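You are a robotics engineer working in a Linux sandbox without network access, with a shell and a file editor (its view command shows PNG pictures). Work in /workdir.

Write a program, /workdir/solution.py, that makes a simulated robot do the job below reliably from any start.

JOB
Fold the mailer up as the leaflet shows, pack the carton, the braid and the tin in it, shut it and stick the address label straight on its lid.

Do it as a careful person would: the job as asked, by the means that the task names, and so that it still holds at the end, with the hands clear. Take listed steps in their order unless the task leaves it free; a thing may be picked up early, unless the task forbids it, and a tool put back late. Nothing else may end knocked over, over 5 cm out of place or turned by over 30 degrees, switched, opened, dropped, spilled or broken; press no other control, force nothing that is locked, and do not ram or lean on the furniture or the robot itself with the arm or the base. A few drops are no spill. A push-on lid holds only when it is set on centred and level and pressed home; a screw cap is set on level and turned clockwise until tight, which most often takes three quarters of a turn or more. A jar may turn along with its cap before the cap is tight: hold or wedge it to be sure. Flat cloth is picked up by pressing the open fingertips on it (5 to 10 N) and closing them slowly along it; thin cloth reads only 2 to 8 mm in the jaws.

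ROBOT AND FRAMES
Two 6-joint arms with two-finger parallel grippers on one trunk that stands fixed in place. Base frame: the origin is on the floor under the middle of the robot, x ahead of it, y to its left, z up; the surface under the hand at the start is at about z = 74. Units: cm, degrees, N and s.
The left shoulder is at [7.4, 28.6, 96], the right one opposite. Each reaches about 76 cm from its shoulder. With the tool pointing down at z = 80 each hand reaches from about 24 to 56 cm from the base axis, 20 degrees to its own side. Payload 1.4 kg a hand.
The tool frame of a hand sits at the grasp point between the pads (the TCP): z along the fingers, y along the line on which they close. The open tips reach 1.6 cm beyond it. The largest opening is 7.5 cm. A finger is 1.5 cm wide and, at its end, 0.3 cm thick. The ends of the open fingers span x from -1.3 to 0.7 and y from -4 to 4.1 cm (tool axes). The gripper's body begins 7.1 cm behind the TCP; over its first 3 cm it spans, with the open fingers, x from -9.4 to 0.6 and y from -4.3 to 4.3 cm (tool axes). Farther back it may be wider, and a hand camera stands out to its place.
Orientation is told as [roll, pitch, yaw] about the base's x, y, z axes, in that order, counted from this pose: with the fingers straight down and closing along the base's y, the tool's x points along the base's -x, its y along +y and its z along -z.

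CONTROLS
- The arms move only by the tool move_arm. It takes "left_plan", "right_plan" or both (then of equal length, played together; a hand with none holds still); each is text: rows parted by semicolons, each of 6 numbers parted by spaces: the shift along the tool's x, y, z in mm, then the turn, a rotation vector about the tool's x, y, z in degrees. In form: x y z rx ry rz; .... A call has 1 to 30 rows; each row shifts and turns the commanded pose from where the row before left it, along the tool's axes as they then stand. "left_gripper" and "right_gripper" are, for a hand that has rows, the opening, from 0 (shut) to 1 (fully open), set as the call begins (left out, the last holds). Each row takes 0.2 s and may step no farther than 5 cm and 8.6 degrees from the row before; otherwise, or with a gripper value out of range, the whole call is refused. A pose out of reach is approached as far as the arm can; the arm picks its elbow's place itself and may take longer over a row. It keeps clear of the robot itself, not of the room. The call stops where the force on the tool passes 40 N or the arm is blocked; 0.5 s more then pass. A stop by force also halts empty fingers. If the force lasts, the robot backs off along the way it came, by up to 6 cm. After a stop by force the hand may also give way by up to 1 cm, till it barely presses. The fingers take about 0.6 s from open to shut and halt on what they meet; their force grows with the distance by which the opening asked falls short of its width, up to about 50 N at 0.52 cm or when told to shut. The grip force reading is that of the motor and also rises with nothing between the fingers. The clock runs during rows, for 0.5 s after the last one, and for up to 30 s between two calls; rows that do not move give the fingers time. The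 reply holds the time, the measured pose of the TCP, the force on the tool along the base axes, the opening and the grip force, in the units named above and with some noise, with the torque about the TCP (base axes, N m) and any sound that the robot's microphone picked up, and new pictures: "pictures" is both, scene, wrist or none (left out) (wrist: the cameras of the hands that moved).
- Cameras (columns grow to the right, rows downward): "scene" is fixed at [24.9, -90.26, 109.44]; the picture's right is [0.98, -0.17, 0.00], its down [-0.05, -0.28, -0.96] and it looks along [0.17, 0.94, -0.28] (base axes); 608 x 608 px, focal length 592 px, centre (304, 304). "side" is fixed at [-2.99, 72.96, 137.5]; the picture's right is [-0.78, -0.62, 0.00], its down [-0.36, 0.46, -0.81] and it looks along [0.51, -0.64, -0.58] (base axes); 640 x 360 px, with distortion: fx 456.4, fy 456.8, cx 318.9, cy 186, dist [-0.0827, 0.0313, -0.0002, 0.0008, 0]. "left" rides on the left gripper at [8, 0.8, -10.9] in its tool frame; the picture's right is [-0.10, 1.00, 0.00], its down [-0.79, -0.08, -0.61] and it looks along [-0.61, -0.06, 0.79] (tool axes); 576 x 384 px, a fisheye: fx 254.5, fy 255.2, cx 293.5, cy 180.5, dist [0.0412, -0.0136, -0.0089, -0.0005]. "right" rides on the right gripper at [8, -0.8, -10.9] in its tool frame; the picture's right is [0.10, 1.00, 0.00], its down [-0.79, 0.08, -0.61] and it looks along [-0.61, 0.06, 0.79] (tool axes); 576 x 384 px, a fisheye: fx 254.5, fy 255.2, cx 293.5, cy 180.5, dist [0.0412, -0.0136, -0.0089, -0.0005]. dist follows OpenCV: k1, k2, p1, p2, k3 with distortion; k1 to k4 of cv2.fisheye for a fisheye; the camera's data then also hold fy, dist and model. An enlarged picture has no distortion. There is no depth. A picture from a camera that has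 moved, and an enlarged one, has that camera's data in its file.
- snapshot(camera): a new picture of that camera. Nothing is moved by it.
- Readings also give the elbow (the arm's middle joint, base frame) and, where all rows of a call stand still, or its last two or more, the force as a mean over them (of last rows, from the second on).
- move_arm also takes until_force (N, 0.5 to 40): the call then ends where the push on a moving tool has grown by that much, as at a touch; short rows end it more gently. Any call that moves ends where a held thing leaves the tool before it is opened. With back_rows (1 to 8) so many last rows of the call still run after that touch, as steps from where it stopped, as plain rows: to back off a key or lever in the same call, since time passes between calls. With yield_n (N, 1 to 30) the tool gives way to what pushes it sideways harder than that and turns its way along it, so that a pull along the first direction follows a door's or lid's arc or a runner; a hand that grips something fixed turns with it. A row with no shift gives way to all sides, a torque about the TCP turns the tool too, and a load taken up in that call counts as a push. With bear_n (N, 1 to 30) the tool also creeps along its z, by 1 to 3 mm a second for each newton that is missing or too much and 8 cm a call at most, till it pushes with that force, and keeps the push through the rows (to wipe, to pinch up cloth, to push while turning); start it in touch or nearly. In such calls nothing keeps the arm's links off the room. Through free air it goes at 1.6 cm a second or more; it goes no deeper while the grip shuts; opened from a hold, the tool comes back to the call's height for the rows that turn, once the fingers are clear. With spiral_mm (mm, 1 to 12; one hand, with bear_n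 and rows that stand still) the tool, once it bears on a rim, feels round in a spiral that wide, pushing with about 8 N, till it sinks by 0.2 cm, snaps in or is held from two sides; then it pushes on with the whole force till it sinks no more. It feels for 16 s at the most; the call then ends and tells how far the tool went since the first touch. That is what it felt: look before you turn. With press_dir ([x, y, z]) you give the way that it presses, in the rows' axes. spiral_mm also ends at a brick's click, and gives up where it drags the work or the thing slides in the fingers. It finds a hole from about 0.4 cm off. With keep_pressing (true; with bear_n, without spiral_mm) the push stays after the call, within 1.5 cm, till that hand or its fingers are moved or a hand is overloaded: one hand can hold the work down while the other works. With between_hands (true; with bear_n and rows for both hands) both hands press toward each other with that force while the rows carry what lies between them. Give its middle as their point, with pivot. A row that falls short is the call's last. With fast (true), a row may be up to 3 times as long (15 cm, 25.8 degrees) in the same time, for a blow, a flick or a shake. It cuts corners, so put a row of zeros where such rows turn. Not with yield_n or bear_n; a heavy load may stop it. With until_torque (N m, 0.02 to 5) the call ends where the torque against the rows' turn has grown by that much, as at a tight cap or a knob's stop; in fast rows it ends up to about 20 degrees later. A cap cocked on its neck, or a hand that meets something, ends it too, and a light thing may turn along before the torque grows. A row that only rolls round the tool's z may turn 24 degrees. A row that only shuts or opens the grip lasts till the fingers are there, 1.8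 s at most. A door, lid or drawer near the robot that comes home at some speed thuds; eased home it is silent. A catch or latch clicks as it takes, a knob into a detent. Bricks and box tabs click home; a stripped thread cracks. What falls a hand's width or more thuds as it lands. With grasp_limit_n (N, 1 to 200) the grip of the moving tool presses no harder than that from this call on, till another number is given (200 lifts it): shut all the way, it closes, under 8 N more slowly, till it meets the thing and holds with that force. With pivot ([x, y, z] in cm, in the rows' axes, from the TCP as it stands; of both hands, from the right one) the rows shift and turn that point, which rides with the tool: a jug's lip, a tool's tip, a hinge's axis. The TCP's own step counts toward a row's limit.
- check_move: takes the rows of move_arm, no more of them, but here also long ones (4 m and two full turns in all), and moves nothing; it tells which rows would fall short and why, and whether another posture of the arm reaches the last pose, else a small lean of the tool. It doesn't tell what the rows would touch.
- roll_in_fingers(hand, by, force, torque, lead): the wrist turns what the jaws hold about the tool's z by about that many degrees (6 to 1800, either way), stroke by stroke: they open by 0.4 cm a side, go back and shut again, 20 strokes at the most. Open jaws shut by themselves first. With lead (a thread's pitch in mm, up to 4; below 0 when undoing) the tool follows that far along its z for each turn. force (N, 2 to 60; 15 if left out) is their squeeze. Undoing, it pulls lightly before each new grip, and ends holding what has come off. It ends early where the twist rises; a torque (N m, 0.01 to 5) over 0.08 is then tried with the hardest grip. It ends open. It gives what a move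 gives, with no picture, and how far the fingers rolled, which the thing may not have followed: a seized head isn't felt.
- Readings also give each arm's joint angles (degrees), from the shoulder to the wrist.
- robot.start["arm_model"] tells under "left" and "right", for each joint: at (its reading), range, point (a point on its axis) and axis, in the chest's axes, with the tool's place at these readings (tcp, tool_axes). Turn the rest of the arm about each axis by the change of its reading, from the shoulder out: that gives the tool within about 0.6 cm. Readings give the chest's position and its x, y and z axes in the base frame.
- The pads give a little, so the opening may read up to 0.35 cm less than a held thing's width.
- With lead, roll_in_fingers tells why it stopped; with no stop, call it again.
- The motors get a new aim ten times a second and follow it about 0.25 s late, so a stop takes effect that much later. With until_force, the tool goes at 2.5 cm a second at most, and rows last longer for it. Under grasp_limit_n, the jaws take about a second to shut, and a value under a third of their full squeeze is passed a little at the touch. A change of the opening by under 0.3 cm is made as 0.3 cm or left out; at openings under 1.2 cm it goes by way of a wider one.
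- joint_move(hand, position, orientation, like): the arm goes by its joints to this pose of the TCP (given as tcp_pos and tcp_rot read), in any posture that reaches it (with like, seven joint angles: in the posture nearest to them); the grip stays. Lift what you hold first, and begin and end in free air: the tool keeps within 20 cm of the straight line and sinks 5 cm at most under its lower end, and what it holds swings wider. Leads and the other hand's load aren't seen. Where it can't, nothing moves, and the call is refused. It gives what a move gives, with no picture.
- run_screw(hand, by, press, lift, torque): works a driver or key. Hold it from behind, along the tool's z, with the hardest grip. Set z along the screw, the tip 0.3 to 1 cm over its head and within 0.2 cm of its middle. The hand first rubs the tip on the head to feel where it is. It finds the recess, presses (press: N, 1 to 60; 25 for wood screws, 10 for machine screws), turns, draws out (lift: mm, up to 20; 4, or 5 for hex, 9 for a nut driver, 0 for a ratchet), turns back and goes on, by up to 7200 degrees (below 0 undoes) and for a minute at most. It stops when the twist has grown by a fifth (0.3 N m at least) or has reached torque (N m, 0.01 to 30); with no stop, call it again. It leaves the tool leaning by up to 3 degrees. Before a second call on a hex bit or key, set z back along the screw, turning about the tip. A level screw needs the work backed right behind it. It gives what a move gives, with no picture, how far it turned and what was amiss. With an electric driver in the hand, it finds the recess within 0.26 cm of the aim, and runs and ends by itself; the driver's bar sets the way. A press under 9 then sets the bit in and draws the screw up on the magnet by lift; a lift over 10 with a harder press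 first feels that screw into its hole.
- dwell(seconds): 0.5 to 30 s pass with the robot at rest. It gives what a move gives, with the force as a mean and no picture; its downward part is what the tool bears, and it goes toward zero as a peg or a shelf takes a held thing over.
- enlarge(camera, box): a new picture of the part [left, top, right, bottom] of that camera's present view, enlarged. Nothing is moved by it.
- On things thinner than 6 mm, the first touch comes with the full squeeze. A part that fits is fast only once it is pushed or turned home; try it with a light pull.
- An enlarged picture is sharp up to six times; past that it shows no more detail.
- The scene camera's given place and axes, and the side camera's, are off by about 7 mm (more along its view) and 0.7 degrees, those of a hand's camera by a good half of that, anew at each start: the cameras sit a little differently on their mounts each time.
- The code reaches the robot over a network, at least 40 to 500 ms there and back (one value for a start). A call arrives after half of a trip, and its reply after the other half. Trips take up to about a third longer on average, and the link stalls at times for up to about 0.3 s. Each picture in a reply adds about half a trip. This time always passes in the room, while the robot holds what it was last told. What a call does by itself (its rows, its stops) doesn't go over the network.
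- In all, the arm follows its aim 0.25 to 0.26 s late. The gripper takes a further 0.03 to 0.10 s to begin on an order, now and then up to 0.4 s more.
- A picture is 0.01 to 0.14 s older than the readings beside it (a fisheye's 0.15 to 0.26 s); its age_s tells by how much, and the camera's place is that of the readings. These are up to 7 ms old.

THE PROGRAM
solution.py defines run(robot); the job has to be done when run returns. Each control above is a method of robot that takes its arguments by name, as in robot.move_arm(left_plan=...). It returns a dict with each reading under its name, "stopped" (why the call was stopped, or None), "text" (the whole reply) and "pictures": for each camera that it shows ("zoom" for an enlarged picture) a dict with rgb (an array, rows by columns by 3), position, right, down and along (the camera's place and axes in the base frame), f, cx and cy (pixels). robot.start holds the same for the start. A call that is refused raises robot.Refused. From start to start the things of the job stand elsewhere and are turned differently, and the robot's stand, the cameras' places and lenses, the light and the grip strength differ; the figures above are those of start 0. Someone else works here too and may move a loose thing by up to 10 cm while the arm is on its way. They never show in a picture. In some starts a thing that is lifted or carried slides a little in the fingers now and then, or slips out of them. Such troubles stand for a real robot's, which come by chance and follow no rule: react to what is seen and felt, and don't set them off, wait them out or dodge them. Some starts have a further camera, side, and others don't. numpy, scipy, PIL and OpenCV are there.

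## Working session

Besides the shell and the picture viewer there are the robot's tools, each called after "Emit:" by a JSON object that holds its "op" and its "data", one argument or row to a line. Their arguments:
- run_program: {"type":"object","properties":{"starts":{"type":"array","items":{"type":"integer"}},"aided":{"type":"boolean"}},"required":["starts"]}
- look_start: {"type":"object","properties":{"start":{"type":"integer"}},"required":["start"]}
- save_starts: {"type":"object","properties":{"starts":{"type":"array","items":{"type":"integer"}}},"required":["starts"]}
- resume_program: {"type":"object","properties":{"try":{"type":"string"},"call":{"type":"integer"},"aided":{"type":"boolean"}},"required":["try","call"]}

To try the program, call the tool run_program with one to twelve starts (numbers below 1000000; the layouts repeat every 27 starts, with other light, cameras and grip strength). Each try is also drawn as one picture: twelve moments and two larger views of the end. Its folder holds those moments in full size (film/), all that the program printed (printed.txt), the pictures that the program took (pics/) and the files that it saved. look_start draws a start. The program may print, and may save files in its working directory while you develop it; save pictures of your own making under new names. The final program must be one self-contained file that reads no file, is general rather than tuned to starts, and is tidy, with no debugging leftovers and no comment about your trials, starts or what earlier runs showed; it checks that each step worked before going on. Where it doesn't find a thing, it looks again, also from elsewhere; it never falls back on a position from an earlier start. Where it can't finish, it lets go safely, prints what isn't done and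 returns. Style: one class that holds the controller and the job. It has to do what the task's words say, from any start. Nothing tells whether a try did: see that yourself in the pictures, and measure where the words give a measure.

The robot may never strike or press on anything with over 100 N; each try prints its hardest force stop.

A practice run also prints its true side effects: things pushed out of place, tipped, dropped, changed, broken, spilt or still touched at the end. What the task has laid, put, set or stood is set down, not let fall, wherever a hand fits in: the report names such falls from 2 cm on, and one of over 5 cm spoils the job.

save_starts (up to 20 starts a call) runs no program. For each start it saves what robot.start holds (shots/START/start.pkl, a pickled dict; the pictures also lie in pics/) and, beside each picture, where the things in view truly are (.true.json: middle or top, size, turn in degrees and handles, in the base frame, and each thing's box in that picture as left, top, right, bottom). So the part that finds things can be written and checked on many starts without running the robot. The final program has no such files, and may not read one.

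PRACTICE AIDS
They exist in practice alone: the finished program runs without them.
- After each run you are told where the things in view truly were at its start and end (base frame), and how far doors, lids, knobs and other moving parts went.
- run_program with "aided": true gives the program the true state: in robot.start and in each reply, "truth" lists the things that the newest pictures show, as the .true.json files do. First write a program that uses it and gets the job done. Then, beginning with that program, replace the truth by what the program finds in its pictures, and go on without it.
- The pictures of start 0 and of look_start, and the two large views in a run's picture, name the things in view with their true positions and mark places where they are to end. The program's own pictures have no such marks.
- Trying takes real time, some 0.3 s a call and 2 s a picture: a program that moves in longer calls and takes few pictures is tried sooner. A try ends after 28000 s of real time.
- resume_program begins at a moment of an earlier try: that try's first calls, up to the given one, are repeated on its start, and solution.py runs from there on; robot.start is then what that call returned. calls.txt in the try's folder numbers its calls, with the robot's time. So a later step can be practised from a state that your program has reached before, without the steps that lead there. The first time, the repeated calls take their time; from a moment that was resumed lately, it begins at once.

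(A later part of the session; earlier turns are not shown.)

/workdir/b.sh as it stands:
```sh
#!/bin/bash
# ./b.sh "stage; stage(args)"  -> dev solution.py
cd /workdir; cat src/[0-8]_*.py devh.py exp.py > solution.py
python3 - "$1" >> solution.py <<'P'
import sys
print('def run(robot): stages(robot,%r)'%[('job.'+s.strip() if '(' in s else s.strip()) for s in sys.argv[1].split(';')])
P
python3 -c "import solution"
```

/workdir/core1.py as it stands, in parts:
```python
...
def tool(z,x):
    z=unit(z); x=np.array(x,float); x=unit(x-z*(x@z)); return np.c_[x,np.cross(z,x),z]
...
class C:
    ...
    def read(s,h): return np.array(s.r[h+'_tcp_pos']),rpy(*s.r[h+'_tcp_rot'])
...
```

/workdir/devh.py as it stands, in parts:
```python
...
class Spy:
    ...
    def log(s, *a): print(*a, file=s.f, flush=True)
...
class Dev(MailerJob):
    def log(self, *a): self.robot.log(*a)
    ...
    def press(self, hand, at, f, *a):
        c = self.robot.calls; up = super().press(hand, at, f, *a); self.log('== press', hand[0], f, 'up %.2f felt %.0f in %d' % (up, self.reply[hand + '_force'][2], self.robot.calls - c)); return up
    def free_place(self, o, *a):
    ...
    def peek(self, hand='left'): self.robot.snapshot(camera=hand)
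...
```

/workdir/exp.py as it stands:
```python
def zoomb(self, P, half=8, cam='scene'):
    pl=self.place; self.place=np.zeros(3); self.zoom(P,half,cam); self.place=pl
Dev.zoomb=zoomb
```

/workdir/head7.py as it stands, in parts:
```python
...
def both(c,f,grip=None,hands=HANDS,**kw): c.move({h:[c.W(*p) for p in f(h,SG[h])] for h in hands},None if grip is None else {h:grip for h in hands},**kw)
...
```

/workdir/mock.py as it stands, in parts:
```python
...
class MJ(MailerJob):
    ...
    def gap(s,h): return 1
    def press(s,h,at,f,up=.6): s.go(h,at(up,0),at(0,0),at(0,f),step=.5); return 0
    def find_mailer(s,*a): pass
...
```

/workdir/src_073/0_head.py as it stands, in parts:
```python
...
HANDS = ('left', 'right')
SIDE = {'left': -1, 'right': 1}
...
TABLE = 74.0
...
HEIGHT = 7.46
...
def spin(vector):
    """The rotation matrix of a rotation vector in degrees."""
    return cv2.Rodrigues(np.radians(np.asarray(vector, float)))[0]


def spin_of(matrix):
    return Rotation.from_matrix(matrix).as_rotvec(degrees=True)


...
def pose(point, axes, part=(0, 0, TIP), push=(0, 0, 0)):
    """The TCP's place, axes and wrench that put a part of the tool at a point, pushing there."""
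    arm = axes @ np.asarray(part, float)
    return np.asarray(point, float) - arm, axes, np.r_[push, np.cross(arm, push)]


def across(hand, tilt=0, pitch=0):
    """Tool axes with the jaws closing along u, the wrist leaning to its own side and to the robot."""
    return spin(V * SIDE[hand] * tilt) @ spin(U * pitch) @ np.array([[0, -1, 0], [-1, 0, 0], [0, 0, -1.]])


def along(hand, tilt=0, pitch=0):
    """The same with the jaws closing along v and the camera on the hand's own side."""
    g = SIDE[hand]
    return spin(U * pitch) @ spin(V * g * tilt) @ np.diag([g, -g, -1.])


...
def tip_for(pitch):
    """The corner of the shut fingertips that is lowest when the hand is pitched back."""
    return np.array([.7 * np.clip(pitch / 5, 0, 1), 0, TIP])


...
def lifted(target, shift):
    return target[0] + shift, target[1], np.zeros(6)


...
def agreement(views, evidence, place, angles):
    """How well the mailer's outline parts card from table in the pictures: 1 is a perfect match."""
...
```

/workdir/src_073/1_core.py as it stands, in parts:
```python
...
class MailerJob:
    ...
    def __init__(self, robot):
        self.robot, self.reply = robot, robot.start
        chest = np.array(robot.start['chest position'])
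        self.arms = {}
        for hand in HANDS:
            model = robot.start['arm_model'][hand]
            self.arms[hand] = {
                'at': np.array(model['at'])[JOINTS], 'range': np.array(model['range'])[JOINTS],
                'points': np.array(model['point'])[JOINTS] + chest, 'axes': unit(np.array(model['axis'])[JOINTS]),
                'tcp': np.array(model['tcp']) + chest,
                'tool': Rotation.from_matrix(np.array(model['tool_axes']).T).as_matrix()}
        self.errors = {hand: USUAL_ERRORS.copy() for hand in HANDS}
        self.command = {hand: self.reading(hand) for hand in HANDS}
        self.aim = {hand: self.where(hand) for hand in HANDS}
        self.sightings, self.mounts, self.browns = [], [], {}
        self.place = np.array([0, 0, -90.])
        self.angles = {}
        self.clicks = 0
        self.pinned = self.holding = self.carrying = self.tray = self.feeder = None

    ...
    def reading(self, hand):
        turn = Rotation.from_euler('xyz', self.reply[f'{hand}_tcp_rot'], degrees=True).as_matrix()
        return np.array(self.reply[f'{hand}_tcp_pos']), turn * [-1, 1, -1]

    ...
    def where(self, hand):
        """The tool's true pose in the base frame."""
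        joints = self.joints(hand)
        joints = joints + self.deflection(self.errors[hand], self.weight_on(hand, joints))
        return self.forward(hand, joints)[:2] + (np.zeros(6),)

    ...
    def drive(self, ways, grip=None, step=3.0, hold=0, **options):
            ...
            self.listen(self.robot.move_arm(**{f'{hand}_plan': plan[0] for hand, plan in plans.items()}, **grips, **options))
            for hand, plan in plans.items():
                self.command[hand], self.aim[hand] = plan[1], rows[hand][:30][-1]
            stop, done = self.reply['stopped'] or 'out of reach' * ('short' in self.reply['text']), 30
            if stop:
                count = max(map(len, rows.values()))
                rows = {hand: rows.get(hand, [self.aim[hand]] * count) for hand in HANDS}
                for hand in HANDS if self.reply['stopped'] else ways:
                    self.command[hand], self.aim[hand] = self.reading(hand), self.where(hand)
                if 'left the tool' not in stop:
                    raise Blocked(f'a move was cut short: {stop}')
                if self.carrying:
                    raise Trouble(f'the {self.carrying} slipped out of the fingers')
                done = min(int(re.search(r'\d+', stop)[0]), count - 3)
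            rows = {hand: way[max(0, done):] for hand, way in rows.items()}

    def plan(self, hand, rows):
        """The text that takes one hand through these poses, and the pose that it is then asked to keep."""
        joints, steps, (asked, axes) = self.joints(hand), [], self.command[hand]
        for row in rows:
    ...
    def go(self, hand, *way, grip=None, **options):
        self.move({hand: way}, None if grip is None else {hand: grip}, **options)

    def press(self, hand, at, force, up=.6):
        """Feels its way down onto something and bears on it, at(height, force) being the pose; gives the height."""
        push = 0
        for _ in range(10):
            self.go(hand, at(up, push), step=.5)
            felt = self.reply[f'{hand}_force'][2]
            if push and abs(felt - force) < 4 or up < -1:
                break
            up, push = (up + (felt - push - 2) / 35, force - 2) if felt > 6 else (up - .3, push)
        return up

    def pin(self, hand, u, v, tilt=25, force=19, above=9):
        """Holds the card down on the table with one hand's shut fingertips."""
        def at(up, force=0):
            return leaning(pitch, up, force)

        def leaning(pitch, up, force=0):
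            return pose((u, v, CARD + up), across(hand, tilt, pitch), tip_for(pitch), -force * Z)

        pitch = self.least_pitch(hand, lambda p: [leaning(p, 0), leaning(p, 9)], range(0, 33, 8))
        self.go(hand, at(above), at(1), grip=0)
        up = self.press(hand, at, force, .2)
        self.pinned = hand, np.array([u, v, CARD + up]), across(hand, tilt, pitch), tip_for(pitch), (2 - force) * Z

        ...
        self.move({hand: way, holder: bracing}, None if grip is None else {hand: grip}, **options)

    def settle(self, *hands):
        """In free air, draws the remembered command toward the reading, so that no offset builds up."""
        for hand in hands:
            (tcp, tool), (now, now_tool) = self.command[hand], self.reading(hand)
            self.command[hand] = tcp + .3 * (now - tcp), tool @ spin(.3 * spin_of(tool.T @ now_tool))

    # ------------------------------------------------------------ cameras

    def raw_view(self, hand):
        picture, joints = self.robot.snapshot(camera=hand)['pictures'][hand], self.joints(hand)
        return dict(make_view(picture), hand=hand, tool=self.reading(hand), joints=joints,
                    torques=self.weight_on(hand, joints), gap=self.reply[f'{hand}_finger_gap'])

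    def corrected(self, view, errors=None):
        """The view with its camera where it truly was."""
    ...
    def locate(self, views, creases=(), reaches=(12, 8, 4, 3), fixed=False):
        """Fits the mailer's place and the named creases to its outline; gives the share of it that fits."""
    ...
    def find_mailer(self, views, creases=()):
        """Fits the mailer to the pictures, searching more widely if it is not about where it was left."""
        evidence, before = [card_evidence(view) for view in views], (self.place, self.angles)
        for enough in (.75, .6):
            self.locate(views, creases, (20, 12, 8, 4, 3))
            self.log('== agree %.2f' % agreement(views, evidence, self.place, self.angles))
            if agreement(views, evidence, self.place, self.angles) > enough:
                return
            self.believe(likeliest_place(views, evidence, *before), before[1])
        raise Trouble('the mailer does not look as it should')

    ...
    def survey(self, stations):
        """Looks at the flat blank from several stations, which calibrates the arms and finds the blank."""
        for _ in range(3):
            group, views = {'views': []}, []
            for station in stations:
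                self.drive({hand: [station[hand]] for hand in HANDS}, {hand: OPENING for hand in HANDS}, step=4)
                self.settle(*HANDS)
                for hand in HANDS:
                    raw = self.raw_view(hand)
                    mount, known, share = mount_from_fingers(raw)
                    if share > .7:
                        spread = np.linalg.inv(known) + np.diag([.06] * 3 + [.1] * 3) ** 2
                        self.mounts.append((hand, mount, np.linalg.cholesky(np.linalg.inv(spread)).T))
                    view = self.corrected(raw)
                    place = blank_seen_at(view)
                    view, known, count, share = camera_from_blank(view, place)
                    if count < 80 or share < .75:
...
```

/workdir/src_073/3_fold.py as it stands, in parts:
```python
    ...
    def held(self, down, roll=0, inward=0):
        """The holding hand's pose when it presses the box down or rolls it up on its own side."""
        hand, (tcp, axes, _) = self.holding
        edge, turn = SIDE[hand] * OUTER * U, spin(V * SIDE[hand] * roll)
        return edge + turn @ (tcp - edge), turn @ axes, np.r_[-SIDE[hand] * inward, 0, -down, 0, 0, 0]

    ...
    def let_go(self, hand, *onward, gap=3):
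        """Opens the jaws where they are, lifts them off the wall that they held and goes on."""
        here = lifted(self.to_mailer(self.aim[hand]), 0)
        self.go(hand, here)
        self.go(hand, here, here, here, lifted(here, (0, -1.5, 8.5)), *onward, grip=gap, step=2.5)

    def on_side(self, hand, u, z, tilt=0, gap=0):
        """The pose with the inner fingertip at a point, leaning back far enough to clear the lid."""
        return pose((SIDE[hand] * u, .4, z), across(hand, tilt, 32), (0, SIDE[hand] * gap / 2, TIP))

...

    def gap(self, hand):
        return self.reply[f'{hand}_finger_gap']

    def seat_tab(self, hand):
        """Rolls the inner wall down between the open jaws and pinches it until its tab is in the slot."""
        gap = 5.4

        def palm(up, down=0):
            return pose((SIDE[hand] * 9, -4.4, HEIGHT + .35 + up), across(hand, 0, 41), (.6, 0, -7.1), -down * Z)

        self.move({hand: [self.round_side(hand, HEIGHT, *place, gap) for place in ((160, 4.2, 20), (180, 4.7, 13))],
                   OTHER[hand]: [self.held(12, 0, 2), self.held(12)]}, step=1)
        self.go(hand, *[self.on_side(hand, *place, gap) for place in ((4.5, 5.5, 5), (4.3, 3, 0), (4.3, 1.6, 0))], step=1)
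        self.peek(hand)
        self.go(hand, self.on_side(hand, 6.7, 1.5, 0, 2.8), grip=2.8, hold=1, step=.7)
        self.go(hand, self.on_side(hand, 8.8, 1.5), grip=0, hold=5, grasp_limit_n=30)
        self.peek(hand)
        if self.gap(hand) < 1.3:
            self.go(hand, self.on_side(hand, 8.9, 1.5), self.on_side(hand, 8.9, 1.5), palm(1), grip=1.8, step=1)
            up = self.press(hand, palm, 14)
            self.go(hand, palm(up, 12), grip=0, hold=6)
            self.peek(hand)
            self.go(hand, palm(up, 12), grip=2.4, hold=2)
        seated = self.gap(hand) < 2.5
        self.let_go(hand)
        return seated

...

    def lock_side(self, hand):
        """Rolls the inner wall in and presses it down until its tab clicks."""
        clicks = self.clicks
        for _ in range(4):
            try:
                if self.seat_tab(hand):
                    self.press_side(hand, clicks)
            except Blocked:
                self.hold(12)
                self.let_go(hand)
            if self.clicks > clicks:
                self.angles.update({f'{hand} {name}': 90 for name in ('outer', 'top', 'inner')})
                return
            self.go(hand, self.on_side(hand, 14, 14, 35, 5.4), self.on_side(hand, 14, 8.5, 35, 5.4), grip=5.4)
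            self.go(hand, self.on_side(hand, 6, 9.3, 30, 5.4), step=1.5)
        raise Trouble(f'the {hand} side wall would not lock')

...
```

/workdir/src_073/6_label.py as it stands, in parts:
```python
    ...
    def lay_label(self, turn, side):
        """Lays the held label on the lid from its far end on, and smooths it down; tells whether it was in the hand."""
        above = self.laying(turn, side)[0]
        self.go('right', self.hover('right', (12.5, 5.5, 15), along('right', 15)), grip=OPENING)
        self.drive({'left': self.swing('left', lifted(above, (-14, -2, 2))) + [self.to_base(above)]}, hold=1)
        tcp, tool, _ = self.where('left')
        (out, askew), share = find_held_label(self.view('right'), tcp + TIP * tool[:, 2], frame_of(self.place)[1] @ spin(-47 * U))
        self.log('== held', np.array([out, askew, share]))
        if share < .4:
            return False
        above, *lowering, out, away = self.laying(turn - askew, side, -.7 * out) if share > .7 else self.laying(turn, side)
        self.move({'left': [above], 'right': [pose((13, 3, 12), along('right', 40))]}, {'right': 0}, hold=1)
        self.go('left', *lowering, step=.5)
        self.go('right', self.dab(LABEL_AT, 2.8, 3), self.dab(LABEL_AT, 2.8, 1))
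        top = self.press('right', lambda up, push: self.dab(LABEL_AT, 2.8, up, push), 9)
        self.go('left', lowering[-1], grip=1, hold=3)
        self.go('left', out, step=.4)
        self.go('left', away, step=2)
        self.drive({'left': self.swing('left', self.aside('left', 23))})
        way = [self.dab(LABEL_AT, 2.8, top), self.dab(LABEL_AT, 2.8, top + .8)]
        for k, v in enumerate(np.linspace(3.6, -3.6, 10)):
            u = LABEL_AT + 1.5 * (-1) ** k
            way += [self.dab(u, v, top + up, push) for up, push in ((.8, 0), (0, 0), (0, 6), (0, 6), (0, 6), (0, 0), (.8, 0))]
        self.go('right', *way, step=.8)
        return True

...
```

```bash
cd /workdir; cat > ed.py <<'E'
def sub(p,a,b):
    p='/workdir/src/'+p; s=open(p).read(); assert s.count(a)==1,(p,s.count(a),a); open(p,'w').write(s.replace(a,b))
def between(p,a,b,new):
    p='/workdir/src/'+p; s=open(p).read(); i=s.index(a); j=s.index(b,i) if b else len(s); open(p,'w').write(s[:i]+new+s[j:])
E
python3 - <<'E'
from ed import *
between('1_core.py',"    def press(self","    def pin(",'''    def press(self, hand, at, force, up=.6):
        """Feels its way down onto something and bears on it, at(height, push) being the pose; gives both."""
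        push = 0
        for _ in range(10):
            self.go(hand, at(up, push), step=.5)
            felt = self.reply[f'{hand}_force'][2]
            if push and abs(felt - force) < 4 or up < -1:
                break
            up, push = (up + (felt - 2 - 1.4 * push) / 24, (force - 2) / 1.4) if felt > 6 else (up - .3, push)
        return up, push

''')
sub('1_core.py',"up = self.press(hand, at, force, .2)","up, push = self.press(hand, at, force, .1)")
sub('1_core.py',"tip_for(pitch), (2 - force) * Z","tip_for(pitch), -push * Z")
sub('1_core.py',"def pin(self, hand, u, v, tilt=25, force=19,","def pin(self, hand, u, v, tilt=25, force=21,")
sub('6_label.py',"top = self.press(","top, _ = self.press(")
sub('1_core.py','''                    self.command[hand], self.aim[hand] = self.reading(hand), self.where(hand)
''','''                    self.command[hand], self.aim[hand] = self.reading(hand), self.where(hand)
                    self.doubts[hand] = [.25, .33, .5, 1]
''')
sub('1_core.py','''            rows = {hand: way[max(0, done):] for hand, way in rows.items()}
''','''            rows = {hand: way[max(0, done):] for hand, way in rows.items()}
        for hand in ways:
            if self.doubts[hand] and self.in_free_air(hand):
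                self.settle(hand, self.doubts[hand].pop())
''')
between('1_core.py',"    def settle(","    # ------------------------------------------------------------ cameras",'''    def in_free_air(self, hand):
        tcp, _, wrench = self.aim[hand]
        return (tcp[2] > TABLE + 10 and not wrench.any() and np.linalg.norm(self.reply[f'{hand}_force']) < 9
                and (self.gap(hand) < .02 or self.reply[f'{hand}_grasp_force'] < 3))

    def settle(self, hand, share=.3):
        """Draws the remembered command toward the reading, so that no offset stays after a stop or builds up."""
        (tcp, tool), (now, now_tool) = self.command[hand], self.reading(hand)
        self.command[hand] = tcp + share * (now - tcp), tool @ spin(share * spin_of(tool.T @ now_tool))

    def gap(self, hand):
        return self.reply[f'{hand}_finger_gap']

''')
sub('3_fold.py','''    def gap(self, hand):
        return self.reply[f'{hand}_finger_gap']

''','')
sub('1_core.py','''                self.settle(*HANDS)
                for hand in HANDS:
''','''                for hand in HANDS:
                    self.settle(hand)
''')
sub('1_core.py',"        self.sightings, self.mounts,","        self.doubts = {hand: [] for hand in HANDS}\n        self.sightings, self.mounts,")
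between('3_fold.py',"        if self.gap(hand) < 1.3:","    def lock_side",'''        seated, clicks = self.gap(hand) < 1.3, self.clicks
        if seated:
            self.go(hand, self.on_side(hand, 8.9, 1.5), self.on_side(hand, 8.9, 1.5), palm(1), grip=1.8, step=1)
            up, push = self.press(hand, palm, 18)
            for _ in range(4):
                if self.clicks > clicks:
                    break
                self.go(hand, palm(up, push), grip=0, hold=6, grasp_limit_n=7)
                self.peek(hand)
                self.go(hand, palm(up, push), grip=1.8, hold=2)
                self.peek(hand)
                self.go(hand, palm(up), palm(up + .3), palm(up), palm(up, push), step=.1)
                self.peek(hand)
        self.let_go(hand)
        return seated

    def press_side(self, hand):
        """Presses a rolled side wall home from above."""
        g = SIDE[hand]

        def top(up, down=0):
            return pose((g * 8.8, 0, HEIGHT + .15 + up), along(hand, 4, 8), push=-down * Z)

        self.go(hand, lifted(top(4), 2 * g * U), top(2), top(1.2), grip=0)
        up, _ = self.press(hand, top, 22, .3)
        self.peek(hand)
        self.go(hand, top(up), top(3), lifted(top(5), 4 * g * U), pose((g * 13, -1.5, 13), across(hand, 0, 25)))

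''')
sub('3_fold.py',"self.press_side(hand, clicks)","self.press_side(hand)")
E
sed -i "s/up = super().press(hand, at, f, \*a); self.log('== press', hand\[0\], f, 'up %.2f felt %.0f in %d' % (up, /up = super().press(hand, at, f, *a); self.log('== press', hand[0], f, 'up %.2f felt %.0f in %d' % (up[0], /" devh.py
sed -i "s/step=.5); return 0$/step=.5); return 0,f/" mock.py
cat > lk.sh <<'E'
#!/bin/bash
# lock details of the last n runs
for f in $(ls -d /workdir/runs/* | tail -${1:-1}); do echo $f; sed -n '/lock_side/,$p' $f/log.txt | grep -E "^ +T|click|press|ERR|stop|^==|g (0\.[5-9]|1\.[0-6])" | sed -e 's/  */ /g; s/ t [0-9.]* / /; s/ rot \[[^]]*\]//; s/ aim \[[^]]*\]//; s/[lr][bf]e=[0-9.]* //g; s/\[\[.*//; s/[fb]w=[0-9.]* //g' | cut -c1-100; done
E
chmod +x lk.sh
./b.sh "$(sed 's/; set_box_aside.*//' stages1.txt)"
```

```text
(no output)
```

Emit:
{"op": "resume_program", "data": {
  "try": "073_start8",
  "call": 219,
  "aided": true
}}

```text
start 8: the program ran to its end; ended at 781 s after 177 calls; force stops 0; side effects: parcel right side is still touched; parcel right inner is still touched; picture: runs/074_start8/film.png
truly, at the start (base frame, cm): mailer middle [45.6, -2.4, 74.1], turned -133.0 degrees; carton middle [43.1, -43.1, 75.2], turned -88.0 degrees; mailer inside top [45.9, -2.6, 74.3], turned -133.0 degrees; braid middle [51.3, -43.2, 75.2], turned -95.0 degrees; tin middle [59.6, -43.4, 75.2], turned -83.0 degrees; address label middle [44.3, 27.4, 81.5], turned -69.0 degrees; label feeder middle [48.1, 28.9, 77.7], turned -69.0 degrees; mailer left front ear middle [46.9, 11.8, 74.1], turned to -0.0 degrees (shut 90.0, open 0.0); order tray middle [51.3, -43.2, 74.6], turned -91.0 degrees; mailer front wall middle [39.2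, 3.6, 74.1], turned to 0.0 degrees (shut 90.0, open 0.0); mailer right inner wall middle [31.4, -17.6, 74.1], turned to 0.0 degrees (shut 90.0, open 0.0)
truly, at the end (base frame, cm): mailer middle [39.4, -0.6, 74.1], turned -81.0 degrees; carton middle [43.1, -43.1, 75.2], turned -88.0 degrees; mailer inside top [39.8, -0.5, 74.3], turned -81.0 degrees; braid middle [51.3, -43.2, 75.2], turned -95.0 degrees; tin middle [59.6, -43.4, 75.2], turned -83.0 degrees; address label middle [44.3, 27.4, 81.5], turned -69.0 degrees; mailer right inner wall middle [40.8, -9.1, 77.8], turned to 86.2 degrees (shut 90.0, open 0.0); mailer right outer wall middle [40.9, -9.8, 77.8], turned to 90.2 degrees (shut 90.0, open 0.0); mailer left wall top middle [38.0, 8.3, 81.6], turned to 69.8 degrees (shut 90.0, open 0.0); mailer right front ear middle [38.0, -9.9, 77.7], turned to 89.7 degrees (shut 90.0, open 0.0); mailer right wall top middle [40.9, -9.4, 81.4], turned to 94.2 degrees (shut 90.0, open 0.0); mailer right back ear middle [43.8, -9.0, 77.7], turned to 89.7 degrees (shut 90.0, open 0.0); mailer left inner wall middle [38.0, 7.9, 78.1], turned to 107.8 degrees (shut 90.0, open 0.0); mailer left outer wall middle [37.9, 8.6, 77.8], turned to 89.8 degrees (shut 90.0, open 0.0); mailer left front ear middle [35.1, 7.8, 77.7], turned to 89.5 degrees (shut 90.0, open 0.0); mailer left back ear middle [40.9, 8.8, 77.7], turned to 89.5 degrees (shut 90.0, open 0.0)
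truly, parts that move: mailer left front ear turns from 90 (shut) to 0 (open) degrees: -0 at the start, -33.4 to 172 on the way, 89.5 at the end; mailer front wall turns from 90 (shut) to 0 (open) degrees: 0 at the start, 0 to 148.4 on the way, 88.8 at the end; mailer right inner wall turns from 90 (shut) to 0 (open) degrees: 0 at the start, 0 to 107.4 on the way, 86.2 at the end; mailer right wall top turns from 90 (shut) to 0 (open) degrees: 0 at the start, 0 to 97.6 on the way, 94.2 at the end; mailer right outer wall turns from 90 (shut) to 0 (open) degrees: -0 at the start, -0 to 90.5 on the way, 90.2 at the end; mailer right back ear turns from 90 (shut) to 0 (open) degrees: 0 at the start, 0 to 172 on the way, 89.7 at the end; mailer right lid wing turns from 90 (shut) to 0 (open) degrees: 0 at the start, 0 to 0.2 on the way, 0.2 at the end; mailer right front ear turns from 90 (shut) to 0 (open) degrees: -0 at the start, -33.4 to 172 on the way, 89.7 at the end
```

```bash
cd /workdir; ./lk.sh
```

```text
/workdir/runs/074_start8
== job.lock_side('left') from call 219 real 0
220 r err [ 0.45 -0.27 -0.3 ] F [ 1. -1. 21.] g 0.88 56.0 
 T 222 liw=43.7 low=90.3 lwt=99.2 riw=87.7 row=90.3 rwt=92.7 
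224 l err [-0.25 0.16 0.01] F [2. 2. 3.] g 0.88 32.8 
 T 225 liw=109.1 low=90.1 lwt=71.0 riw=87.7 row=90.3 rwt=92.8 
== press l 18 up 0.72 felt 17 in 3
230 l err [-0.21 -0.09 -0.2 ] F [-2. -1. 18.] g 1.29 6.0 
 T 231 liw=109.9 low=90.4 lwt=68.9 riw=87.6 row=90.3 rwt=92.8 
 T 233 liw=108.8 low=89.9 lwt=70.0 riw=87.6 row=90.3 rwt=92.8 
 T 235 liw=108.4 low=90.0 lwt=70.3 riw=87.5 row=90.3 rwt=92.9 
236 l err [-0.35 -0.1 -0.25] F [-6. -4. 25.] g 1.5 4.7 
 T 237 liw=109.7 low=90.4 lwt=69.0 riw=87.5 row=90.3 rwt=92.9 
 T 239 liw=108.3 low=89.9 lwt=70.4 riw=87.5 row=90.3 rwt=92.9 
 T 241 liw=108.1 low=89.9 lwt=70.4 riw=87.4 row=90.3 rwt=93.0 
242 l err [-0.34 -0.11 -0.23] F [-5. -3. 25.] g 1.5 4.0 
 T 243 liw=109.5 low=90.4 lwt=69.1 riw=87.4 row=90.3 rwt=93.0 
 T 245 liw=108.1 low=89.9 lwt=70.4 riw=87.4 row=90.3 rwt=93.0 
 T 247 liw=107.9 low=89.9 lwt=70.4 riw=87.4 row=90.3 rwt=93.1 
248 l err [-0.38 -0.05 -0.26] F [-2. -4. 22.] g 1.5 5.9 
 T 249 liw=109.5 low=90.4 lwt=69.0 riw=87.3 row=90.3 rwt=93.1 
 T 251 liw=108.1 low=89.9 lwt=70.4 riw=87.3 row=90.3 rwt=93.1 
 T 253 liw=107.9 low=89.9 lwt=70.5 riw=87.3 row=90.3 rwt=93.1 
== press l 22 up 0.10 felt 25 in 4
 T 261 liw=107.0 low=89.8 lwt=70.8 riw=87.2 row=90.3 rwt=93.2 
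265 r err [ 0.5 -0.15 -0.36] F [ 2. -4. 18.] g 0.88 56.8 
 T 267 liw=107.3 low=89.8 lwt=69.7 riw=86.9 row=90.3 rwt=93.5 
269 l err [-0.3 -0.08 0. ] F [0. 0. 3.] g 0.88 34.6 
 T 270 liw=110.4 low=90.2 lwt=69.7 riw=86.9 row=90.3 rwt=93.5 
== press l 18 up 0.85 felt 20 in 3
275 l err [-0.29 -0.1 -0.39] F [-5. -3. 19.] g 1.29 5.8 
 T 276 liw=109.8 low=90.4 lwt=68.9 riw=86.9 row=90.3 rwt=93.6 
 T 278 liw=108.6 low=89.9 lwt=70.2 riw=86.9 row=90.3 rwt=93.6 
 T 280 liw=108.4 low=89.9 lwt=70.3 riw=86.8 row=90.3 rwt=93.6 
281 l err [-0.28 -0.14 -0.38] F [-4. -2. 20.] g 1.26 5.8 
 T 282 liw=109.8 low=90.4 lwt=68.9 riw=86.8 row=90.3 rwt=93.6 
 T 284 liw=108.6 low=89.9 lwt=70.1 riw=86.8 row=90.3 rwt=93.6 
 T 286 liw=108.2 low=89.9 lwt=70.4 riw=86.8 row=90.3 rwt=93.6 
287 l err [-0.43 -0.22 -0.4 ] F [-5. -4. 21.] g 1.57 5.2 
 T 288 liw=109.7 low=90.4 lwt=69.0 riw=86.8 row=90.3 rwt=93.7 
 T 290 liw=108.3 low=89.9 lwt=70.3 riw=86.8 row=90.3 rwt=93.7 
 T 292 liw=108.2 low=89.9 lwt=70.3 riw=86.7 row=90.3 rwt=93.7 
293 l err [-0.4 -0.17 -0.34] F [-3. -3. 16.] g 1.54 4.7 
 T 294 liw=109.6 low=90.4 lwt=69.0 riw=86.7 row=90.3 rwt=93.7 
 T 296 liw=108.3 low=89.9 lwt=70.2 riw=86.7 row=90.3 rwt=93.7 
 T 298 liw=108.1 low=90.0 lwt=70.3 riw=86.7 row=90.3 rwt=93.8 
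== press l 22 up 0.24 felt 24 in 3
 T 305 liw=107.1 low=89.8 lwt=70.8 riw=86.6 row=90.3 rwt=93.8 
309 r err [ 0.44 -0.08 -0.36] F [ 0. -0. 16.] g 0.88 56.2 
 T 311 liw=107.4 low=89.8 lwt=69.7 riw=86.4 row=90.3 rwt=94.0 
313 l err [-0.29 -0. -0.05] F [-4. -3. 6.] g 0.88 35.1 
 T 314 liw=110.2 low=90.3 lwt=69.9 riw=86.4 row=90.3 rwt=94.0 
== press l 18 up 0.86 felt 22 in 3
319 l err [-0.34 -0.08 -0.34] F [-4. -4. 21.] g 1.47 5.7 
 T 320 liw=109.8 low=90.4 lwt=69.0 riw=86.3 row=90.3 rwt=94.1 
 T 322 liw=108.6 low=89.9 lwt=70.2 riw=86.3 row=90.3 rwt=94.1 
 T 324 liw=108.5 low=89.9 lwt=70.1 riw=86.3 row=90.3 rwt=94.1 
325 l err [-0.39 -0.14 -0.32] F [-1. -0. 15.] g 1.47 4.6 
 T 326 liw=109.8 low=90.4 lwt=68.9 riw=86.3 row=90.3 rwt=94.1 
 T 328 liw=108.6 low=89.9 lwt=70.2 riw=86.3 row=90.3 rwt=94.1 
 T 330 liw=108.2 low=89.9 lwt=70.3 riw=86.3 row=90.3 rwt=94.1 
331 l err [-0.38 -0.21 -0.37] F [-2. -1. 20.] g 1.5 6.8 
 T 332 liw=109.8 low=90.4 lwt=68.9 riw=86.3 row=90.3 rwt=94.1 
 T 334 liw=108.6 low=89.9 lwt=70.1 riw=86.3 row=90.3 rwt=94.1 
 T 336 liw=108.4 low=89.9 lwt=70.2 riw=86.3 row=90.3 rwt=94.1 
337 l err [-0.41 -0.27 -0.36] F [-1. -1. 19.] g 1.61 5.2 
 T 338 liw=109.8 low=90.4 lwt=69.0 riw=86.3 row=90.3 rwt=94.1 
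 T 340 liw=108.5 low=89.9 lwt=70.2 riw=86.3 row=90.3 rwt=94.1 
 T 342 liw=108.2 low=90.0 lwt=70.3 riw=86.3 row=90.3 rwt=94.1 
== press l 22 up 0.38 felt 25 in 3
 T 349 liw=107.4 low=89.8 lwt=70.7 riw=86.3 row=90.3 rwt=94.2 
353 r err [ 0.44 -0.07 -0.4 ] F [ 2. -2. 16.] g 0.88 55.7 
 T 355 liw=107.5 low=89.8 lwt=69.8 riw=86.3 row=90.2 rwt=94.2 
357 l err [-0.37 -0.2 -0.13] F [ 1. -0. 4.] g 0.88 34.3 
 T 358 liw=110.5 low=90.0 lwt=69.6 riw=86.3 row=90.2 rwt=94.2 
== press l 18 up 1.06 felt 16 in 2
362 l err [-0.28 -0.72 -0.77] F [-2. -4. 13.] g 1.01 5.4 
 T 363 liw=110.0 low=90.3 lwt=68.8 riw=86.3 row=90.2 rwt=94.2 
 T 365 liw=109.0 low=89.9 lwt=69.8 riw=86.3 row=90.2 rwt=94.2 
 T 367 liw=108.5 low=89.9 lwt=70.3 riw=86.2 row=90.2 rwt=94.2 
368 l err [-0.44 -0.31 -0.55] F [-4. -2. 20.] g 1.57 7.9 
 T 369 liw=110.1 low=90.4 lwt=68.9 riw=86.2 row=90.2 rwt=94.2 
 T 371 liw=108.9 low=89.9 lwt=70.1 riw=86.2 row=90.2 rwt=94.2 
 T 373 liw=108.5 low=89.9 lwt=70.3 riw=86.2 row=90.2 rwt=94.2 
374 l err [-0.54 -0.29 -0.57] F [-1. -2. 18.] g 1.57 4.5 
 T 375 liw=110.0 low=90.4 lwt=68.9 riw=86.2 row=90.2 rwt=94.2 
 T 377 liw=108.7 low=89.9 lwt=70.2 riw=86.2 row=90.2 rwt=94.2 
 T 379 liw=108.5 low=89.9 lwt=70.2 riw=86.2 row=90.2 rwt=94.2 
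380 l err [-0.53 -0.38 -0.58] F [-1. -2. 21.] g 1.61 5.9 
 T 381 liw=109.9 low=90.4 lwt=68.9 riw=86.2 row=90.2 rwt=94.2 
 T 383 liw=108.7 low=89.9 lwt=70.2 riw=86.2 row=90.2 rwt=94.2 
 T 385 liw=108.5 low=89.9 lwt=70.2 riw=86.2 row=90.2 rwt=94.2 
== press l 22 up 0.22 felt 26 in 3
 T 392 liw=107.4 low=89.8 lwt=70.7 riw=86.2 row=90.2 rwt=94.2 
ERR Trouble('the left side wall would not lock') lock_side:1256
 T 396 liw=107.8 low=89.8 lwt=69.8 riw=86.2 row=90.2 rwt=94.2 
== end at call 396 real 789
```

```bash
cd /workdir
python3 - <<'E'
from ed import *
between('3_fold.py',"            for _ in range(4):\n                if self.clicks","        self.let_go(hand)\n        return seated",'''            for limit in (12, 16, 22, 30):
                if self.clicks > clicks:
                    break
                self.go(hand, palm(up, push), grip=0, hold=8, grasp_limit_n=limit)
                self.peek(hand)
                self.go(hand, palm(up, push), grip=2, hold=2)
                self.peek(hand)
''')
sub('3_fold.py',"pose((SIDE[hand] * 9, -4.4,","pose((SIDE[hand] * 9.2, -4.4,")
sub('3_fold.py',"palm(1), grip=1.8, step=1)","palm(1), grip=2, step=1)")
sub('3_fold.py',"        for _ in range(4):\n            try:\n                if self.seat_tab","        for _ in range(1):\n            try:\n                if self.seat_tab")
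E
cat > lk.sh <<'E'
#!/bin/bash
# lock details of the last n runs
for f in $(ls -d /workdir/runs/* | tail -${1:-1}); do echo $f; python3 - $f <<'P'
import sys,re,numpy as np
side=None
for l in open(sys.argv[1]+'/log.txt'):
    if l.startswith('== ') and 'from call' in l:
        m=re.search(r"lock_side\('(.)",l); side=m and m[1]
        if side: print(l.strip()[:50])
    if not side: continue
    if l.lstrip().startswith('T'):
        d=dict(re.findall(r'(\w+)=([-\d.]+)',l)); k=[side+x for x in('ow','wt','iw')]
        if all(x in d for x in k):
            o,t,i=[float(d[x]) for x in k]; s=np.sin; r=np.radians
            print('   T',l.split()[1],o,t,i,'tab %.3f'%(7.31*s(r(o-90))+.66*s(r(o+t-90))+7.3*s(r(270-o-t-i))))
    elif re.search('click|== press|ERR|stop',l) or re.search(r'^\d+ %s .* g (0\.[5-9]|1\.[0-6])'%side,l):
        print(re.sub(r' t [\d.]+| aim \[.*?\]','',re.sub(r'\s+',' ',l))[:110])
P
done
E
./b.sh "$(sed 's/; set_box_aside.*//' stages1.txt)"
```

```text
(no output)
```

Emit:
{"op": "resume_program", "data": {
  "try": "073_start8",
  "call": 219,
  "aided": true
}}

```text
start 8: the program ran to its end; ended at 460 s after 24 calls; force stops 0; side effects: parcel right side is still touched; parcel right inner is still touched; picture: runs/075_start8/film.png
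truly, at the start (base frame, cm): mailer middle [45.6, -2.4, 74.1], turned -133.0 degrees; carton middle [43.1, -43.1, 75.2], turned -88.0 degrees; mailer inside top [45.9, -2.6, 74.3], turned -133.0 degrees; braid middle [51.3, -43.2, 75.2], turned -95.0 degrees; tin middle [59.6, -43.4, 75.2], turned -83.0 degrees; address label middle [44.3, 27.4, 81.5], turned -69.0 degrees; label feeder middle [48.1, 28.9, 77.7], turned -69.0 degrees; mailer left front ear middle [46.9, 11.8, 74.1], turned to -0.0 degrees (shut 90.0, open 0.0); order tray middle [51.3, -43.2, 74.6], turned -91.0 degrees; mailer front wall middle [39.2, 3.6, 74.1], turned to 0.0 degrees (shut 90.0, open 0.0); mailer right inner wall middle [31.4, -17.6, 74.1], turned to 0.0 degrees (shut 90.0, open 0.0)
truly, at the end (base frame, cm): mailer middle [39.1, -0.7, 74.1], turned -80.0 degrees; carton middle [43.1, -43.1, 75.2], turned -88.0 degrees; braid middle [51.3, -43.2, 75.2], turned -95.0 degrees; tin middle [59.6, -43.4, 75.2], turned -83.0 degrees; address label middle [44.3, 27.4, 81.5], turned -69.0 degrees; mailer right outer wall middle [40.7, -9.9, 77.8], turned to 90.3 degrees (shut 90.0, open 0.0); mailer right front ear middle [37.8, -10.0, 77.7], turned to 89.9 degrees (shut 90.0, open 0.0); mailer right wall top middle [40.6, -9.5, 81.4], turned to 93.0 degrees (shut 90.0, open 0.0); mailer left wall top middle [37.6, 8.2, 81.5], turned to 89.3 degrees (shut 90.0, open 0.0); mailer left lid wing middle [42.6, 11.0, 86.3], turned to 0.1 degrees (shut 90.0, open 0.0); mailer front wall middle [34.0, -1.6, 77.8], turned to 89.0 degrees (shut 90.0, open 0.0); mailer right lid wing middle [46.2, -10.5, 86.3], turned to 0.2 degrees (shut 90.0, open 0.0); mailer back wall middle [44.3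, 0.2, 77.8], turned to 89.1 degrees (shut 90.0, open 0.0); mailer left outer wall middle [37.6, 8.5, 77.8], turned to 89.6 degrees (shut 90.0, open 0.0); mailer left inner wall middle [37.7, 7.8, 77.9], turned to 90.1 degrees (shut 90.0, open 0.0); mailer lid middle [44.4, 0.2, 86.4], turned to 0.0 degrees (shut 90.0, open 0.0)
truly, parts that move: mailer left front ear turns from 90 (shut) to 0 (open) degrees: -0 at the start, -0 to 94.8 on the way, 89.4 at the end; mailer front wall turns from 90 (shut) to 0 (open) degrees: 0 at the start, 0 to 89 on the way, 89 at the end; mailer right inner wall turns from 90 (shut) to 0 (open) degrees: 0 at the start, 0 to 87.9 on the way, 87.6 at the end; mailer right outer wall turns from 90 (shut) to 0 (open) degrees: 90.3 at the start, 90.3 to 90.3 on the way, 90.3 at the end; mailer right front ear turns from 90 (shut) to 0 (open) degrees: 89.9 at the start, 89.8 to 89.9 on the way, 89.9 at the end; mailer left wall top turns from 90 (shut) to 0 (open) degrees: 43.2 at the start, 43.2 to 99.2 on the way, 89.3 at the end; mailer right wall top turns from 90 (shut) to 0 (open) degrees: 92.5 at the start, 92.5 to 93 on the way, 93 at the end; mailer right back ear turns from 90 (shut) to 0 (open) degrees: 89.9 at the start, 89.9 to 89.9 on the way, 89.9 at the end
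```

```bash
cd /workdir; ./lk.sh
```

```text
/workdir/runs/075_start8
== job.lock_side('left') from call 219 real 0
   T 222 90.3 99.2 43.6 tab 5.072
224 l err [-0.24 0.17 0.01] rot [0.6 0.3 0.3] F [-3. -1. 0.] g 0.88 33.8 
   T 225 90.1 70.4 109.7 tab 0.609
== press l 18 up 0.70 felt 21 in 3 
230 l err [-0.04 -0.05 -0.27] rot [ 0.4 -0.3 -0.2] F [-1. 0. 15.] g 0.91 10.8 
   T 231 89.8 78.9 101.4 tab 0.609
232 l err [ 0.35 -0.03 -0.34] rot [ 0.6 -1.1 0.2] F [3. 3. 9.] g 1.99 0.1 click 
   T 233 89.6 89.2 90.2 tab 0.736
== press l 22 up 0.03 felt 25 in 4 
   T 241 89.6 89.3 90.1 tab 0.736
```

```bash
cd /workdir
python3 - <<'E'
from ed import *
sub('3_fold.py',"        for _ in range(1):\n            try:\n                if self.seat_tab","        for _ in range(4):\n            try:\n                if self.seat_tab")
sub('3_fold.py',"(12, 16, 22, 30)","(12, 15, 12, 20)")
sub('3_fold.py',"grasp_limit_n=limit)\n                self.peek(hand)\n                self.go(hand, palm(up, push), grip=2, hold=2)\n                self.peek(hand)\n","grasp_limit_n=limit)\n                self.peek(hand)\n                self.go(hand, palm(up, push), grip=2, hold=2)\n")
sub('1_core.py',"""            self.locate(views, creases, (20, 12, 8, 4, 3))
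            self.log('== agree %.2f' % agreement(views, evidence, self.place, self.angles))
            if agreement(views, evidence, self.place, self.angles) > enough:
""","""            self.locate(views, creases, (20, 12, 8, 4, 3))
            match = agreement(views, evidence, self.place, self.angles)
            self.log('== agree %.2f' % match)
            if match > enough:
""")
E
cat > sm.py <<'E'
"""compact summary of the last n runs (or named)"""
import sys,re,glob,numpy as np
a=sys.argv[1:] or ['1']
runs=sorted(glob.glob('/workdir/runs/*'))[-int(a[0]):] if a[0].isdigit() else ['/workdir/runs/'+x for x in a]
num=lambda s:[float(x) for x in re.findall(r'-?\d+\.?\d*(?:e-?\d+)?',s)]
for d in runs:
    out=[];T={};tp=None;offs=[];cur='';notes=[];c0=0;P=[]
    def flush(c):
        if cur: out.append(f'{cur}@{c0}'+(':'+','.join(notes) if notes else ''))
    for l in open(d+'/log.txt'):
        s=l.strip()
        if s.startswith('T '):
            now=dict((k,float(v)) for k,v in re.findall(r'(\w+)=([-\d.]+)',s)); T.update(now); m=re.search(r'\[\[.*',s); tp=num(m[0]) if m else None
            if cur.startswith('lock'):
                h=cur[-1]
                if h+'wt' in now: notes.append('%.0f'%now[h+'wt'])
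            if cur.startswith('stand') and 'fw' in now and (not notes or notes[-1]!='%.0f'%now['fw']): notes.append('%.0f'%now['fw'])
            if cur.startswith('raise') and 'bw' in now: notes.append('%.0f'%now['bw'])
            if tp and tp[4]>2: notes.append('TILT%d'%tp[4])
        elif 'from call' in s:
            flush(0); n=s.split()[1].replace('job.',''); cur=re.sub(r"\('(.).*",r'_\1',n).replace('crease_','').replace('_wall','').replace('_side',''); c0=int(s.split()[4]); notes=[]
        elif s.startswith('== loc'):
            v=num(s)
            if tp: offs.append((cur,v[1]-tp[0],v[2]-tp[1],v[3]-tp[3]))
            m=re.search(r"'(left|right) (back|front) ear': (\d+)",s)
            if m: notes.append('%s/%.0f'%(m[3],T.get(m[1][0]+m[2][0]+'e',0)))
        elif s.startswith('== agree'):
            if num(s)[0]<.86: notes.append('AGREE%.2f'%num(s)[0])
        elif s.startswith('== cal'):
            v=num(s)
            if v[1]>1.5 or v[0]%2: notes.append('CAL%d/%.1f'%(v[0],v[1]))
        elif s.startswith('== goal'): notes.append('('+' '.join('%g'%x for x in num(s))+')')
        elif s.startswith('== good'): w=s.split()[2]; notes.append(w[0]+'%.0f'%(num(s)[-1]*10))
        elif s.startswith('== inside'): v=num(s); notes.append('IN(%.1f %.1f %s%.1f)'%(v[0],v[1],'' if 'tin' in s else '%.0f '%((v[2]+90)%180-90),v[3]))
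        elif s.startswith('== tuck'): notes.append('tuck%s/%.0f'%(s.split()[2],T.get('tf',0)))
        elif s.startswith('== lid'): notes.append('lid%s/%.0f'%(s.split()[2],T.get('l',0)))
        elif s.startswith('== label'): notes.append('L%.0f'%(num(s)[3]*10))
        elif s.startswith('== plan'): v=num(s.replace('float64','')); notes.append('plan(%.1f %g %g %g)'%tuple(v[:4]))
        elif s.startswith('== held'): notes.append('held(%.1f %.1f %.2f)'%tuple(num(s)))
        elif s.startswith('== stuck'): v=num(s); notes.append('stuck(%.1f %.2f)'%(v[2]-(tp[3] if tp else 0),v[3]))
        elif s.startswith('== press'):
            v=num(s)
            if abs(v[2]-v[0])>5 or v[3]>7: notes.append('PRESS%g/%g/%.1f'%(v[0],v[2],v[1]))
        elif s.startswith('== end'): flush(0); cur=''; out.append('END '+' '.join(s.split()[4:]))
        elif s.startswith('ERR'): notes.append(s[:400])
        elif s.startswith('=='): notes.append(s[3:60])
        else:
            if 'stopped' in s or 'short' in s or 'left the' in s: notes.append('STOP'+s.split()[0]+s.split()[1])
            if 'click' in s and notes[-1:]!=['click']: notes.append('click')
            if 'thud' in s or 'crack' in s: notes.append('THUD'+s.split()[0])
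    print('#',d.split('/')[-1],' '.join(out))
    if offs:
        o=np.array([x[1:] for x in offs]); m=np.median(o,0); e=np.abs(o-m)
        print('  off',np.round(m,1),*['%s(%.1f %.1f %.1f)'%(x[0],*(y-m)) for x,y,z in zip(offs,o,e) if z[0]>.55 or z[1]>.55 or z[2]>1.6])
E
python3 sm.py 073_start3 073_start8;  ./b.sh "$(cat stages1.txt)"
```

```text
# 073_start3 look_around@0 square_up@11:(39 1 -90 0) back_ear_r@38:PRESS19/21/0.1,86/92 back_ear_l@60:PRESS19/21/0.2,84/92 stand_front@83:PRESS19/22/0.1,PRESS19/20/0.3,146,87 front_ear_l@121:98/96 front_ear_r@134:92/95 raise_back@147:34,70,87,88 roll_r@169 lock_r@179:99,70,76,click,PRESS16/19/0.3,87 change_hands@209:(38.5 -2.5 -90 0),AGREE0.82 roll_l@218 lock_l@228:99,70,71,click,PRESS16/19/0.4,87 set_box_aside@256 pack@264:c6,c5,c7,IN(-3.0 0.1 2 0.9),b8,b9,b9,IN(3.4 0.4 4 0.7),t9,t9,t6,IN(-3.0 0.7 0.9) wings@325 shut_lid@344:tuck110/108,lid91/59 stick_label@366:L10,L10,plan(1.4 -15 45 1),L9,L10,held(-0.5 -0.4 0.98),stuck(0.5 0.98) END 412 real 1154
  off [ 0.2 -0.2 -0.3]
# 073_start8 look_around@0 square_up@11:(39 -3 -90 0),CAL7/1.1 back_ear_r@38:PRESS19/23/-0.0,86/93 back_ear_l@60:88/93 stand_front@81:PRESS19/21/0.1,148,89 front_ear_l@117:91/95 front_ear_r@130:102/95 raise_back@143:36,71,88,88 roll_r@165 lock_r@175:98,73,click,91,91 change_hands@200:(38.5 0 -80 0.03) roll_l@209 lock_l@219:99,70,70,PRESS16/18/0.6,71,71,STOP257l,70,75,46,PRESS22/24/1.2,47,STOP293l,64,69,73,click,87 set_box_aside@322 pack@330:c9,c9,c8,IN(-2.7 -0.5 1 0.9),b8,b9,b9,IN(3.4 0.1 2 0.8),t9,t9,t7,IN(-3.1 0.4 0.9) wings@391 shut_lid@410:tuck110/109,lid87/59 stick_label@432:L10,L8,plan(-0.5 0 45 -1),held(0.2 -2.5 0.98),PRESS9/12/0.0,stuck(0.7 0.92) END 471 real 1442
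  off [-0.2  0.1  0.3]
```

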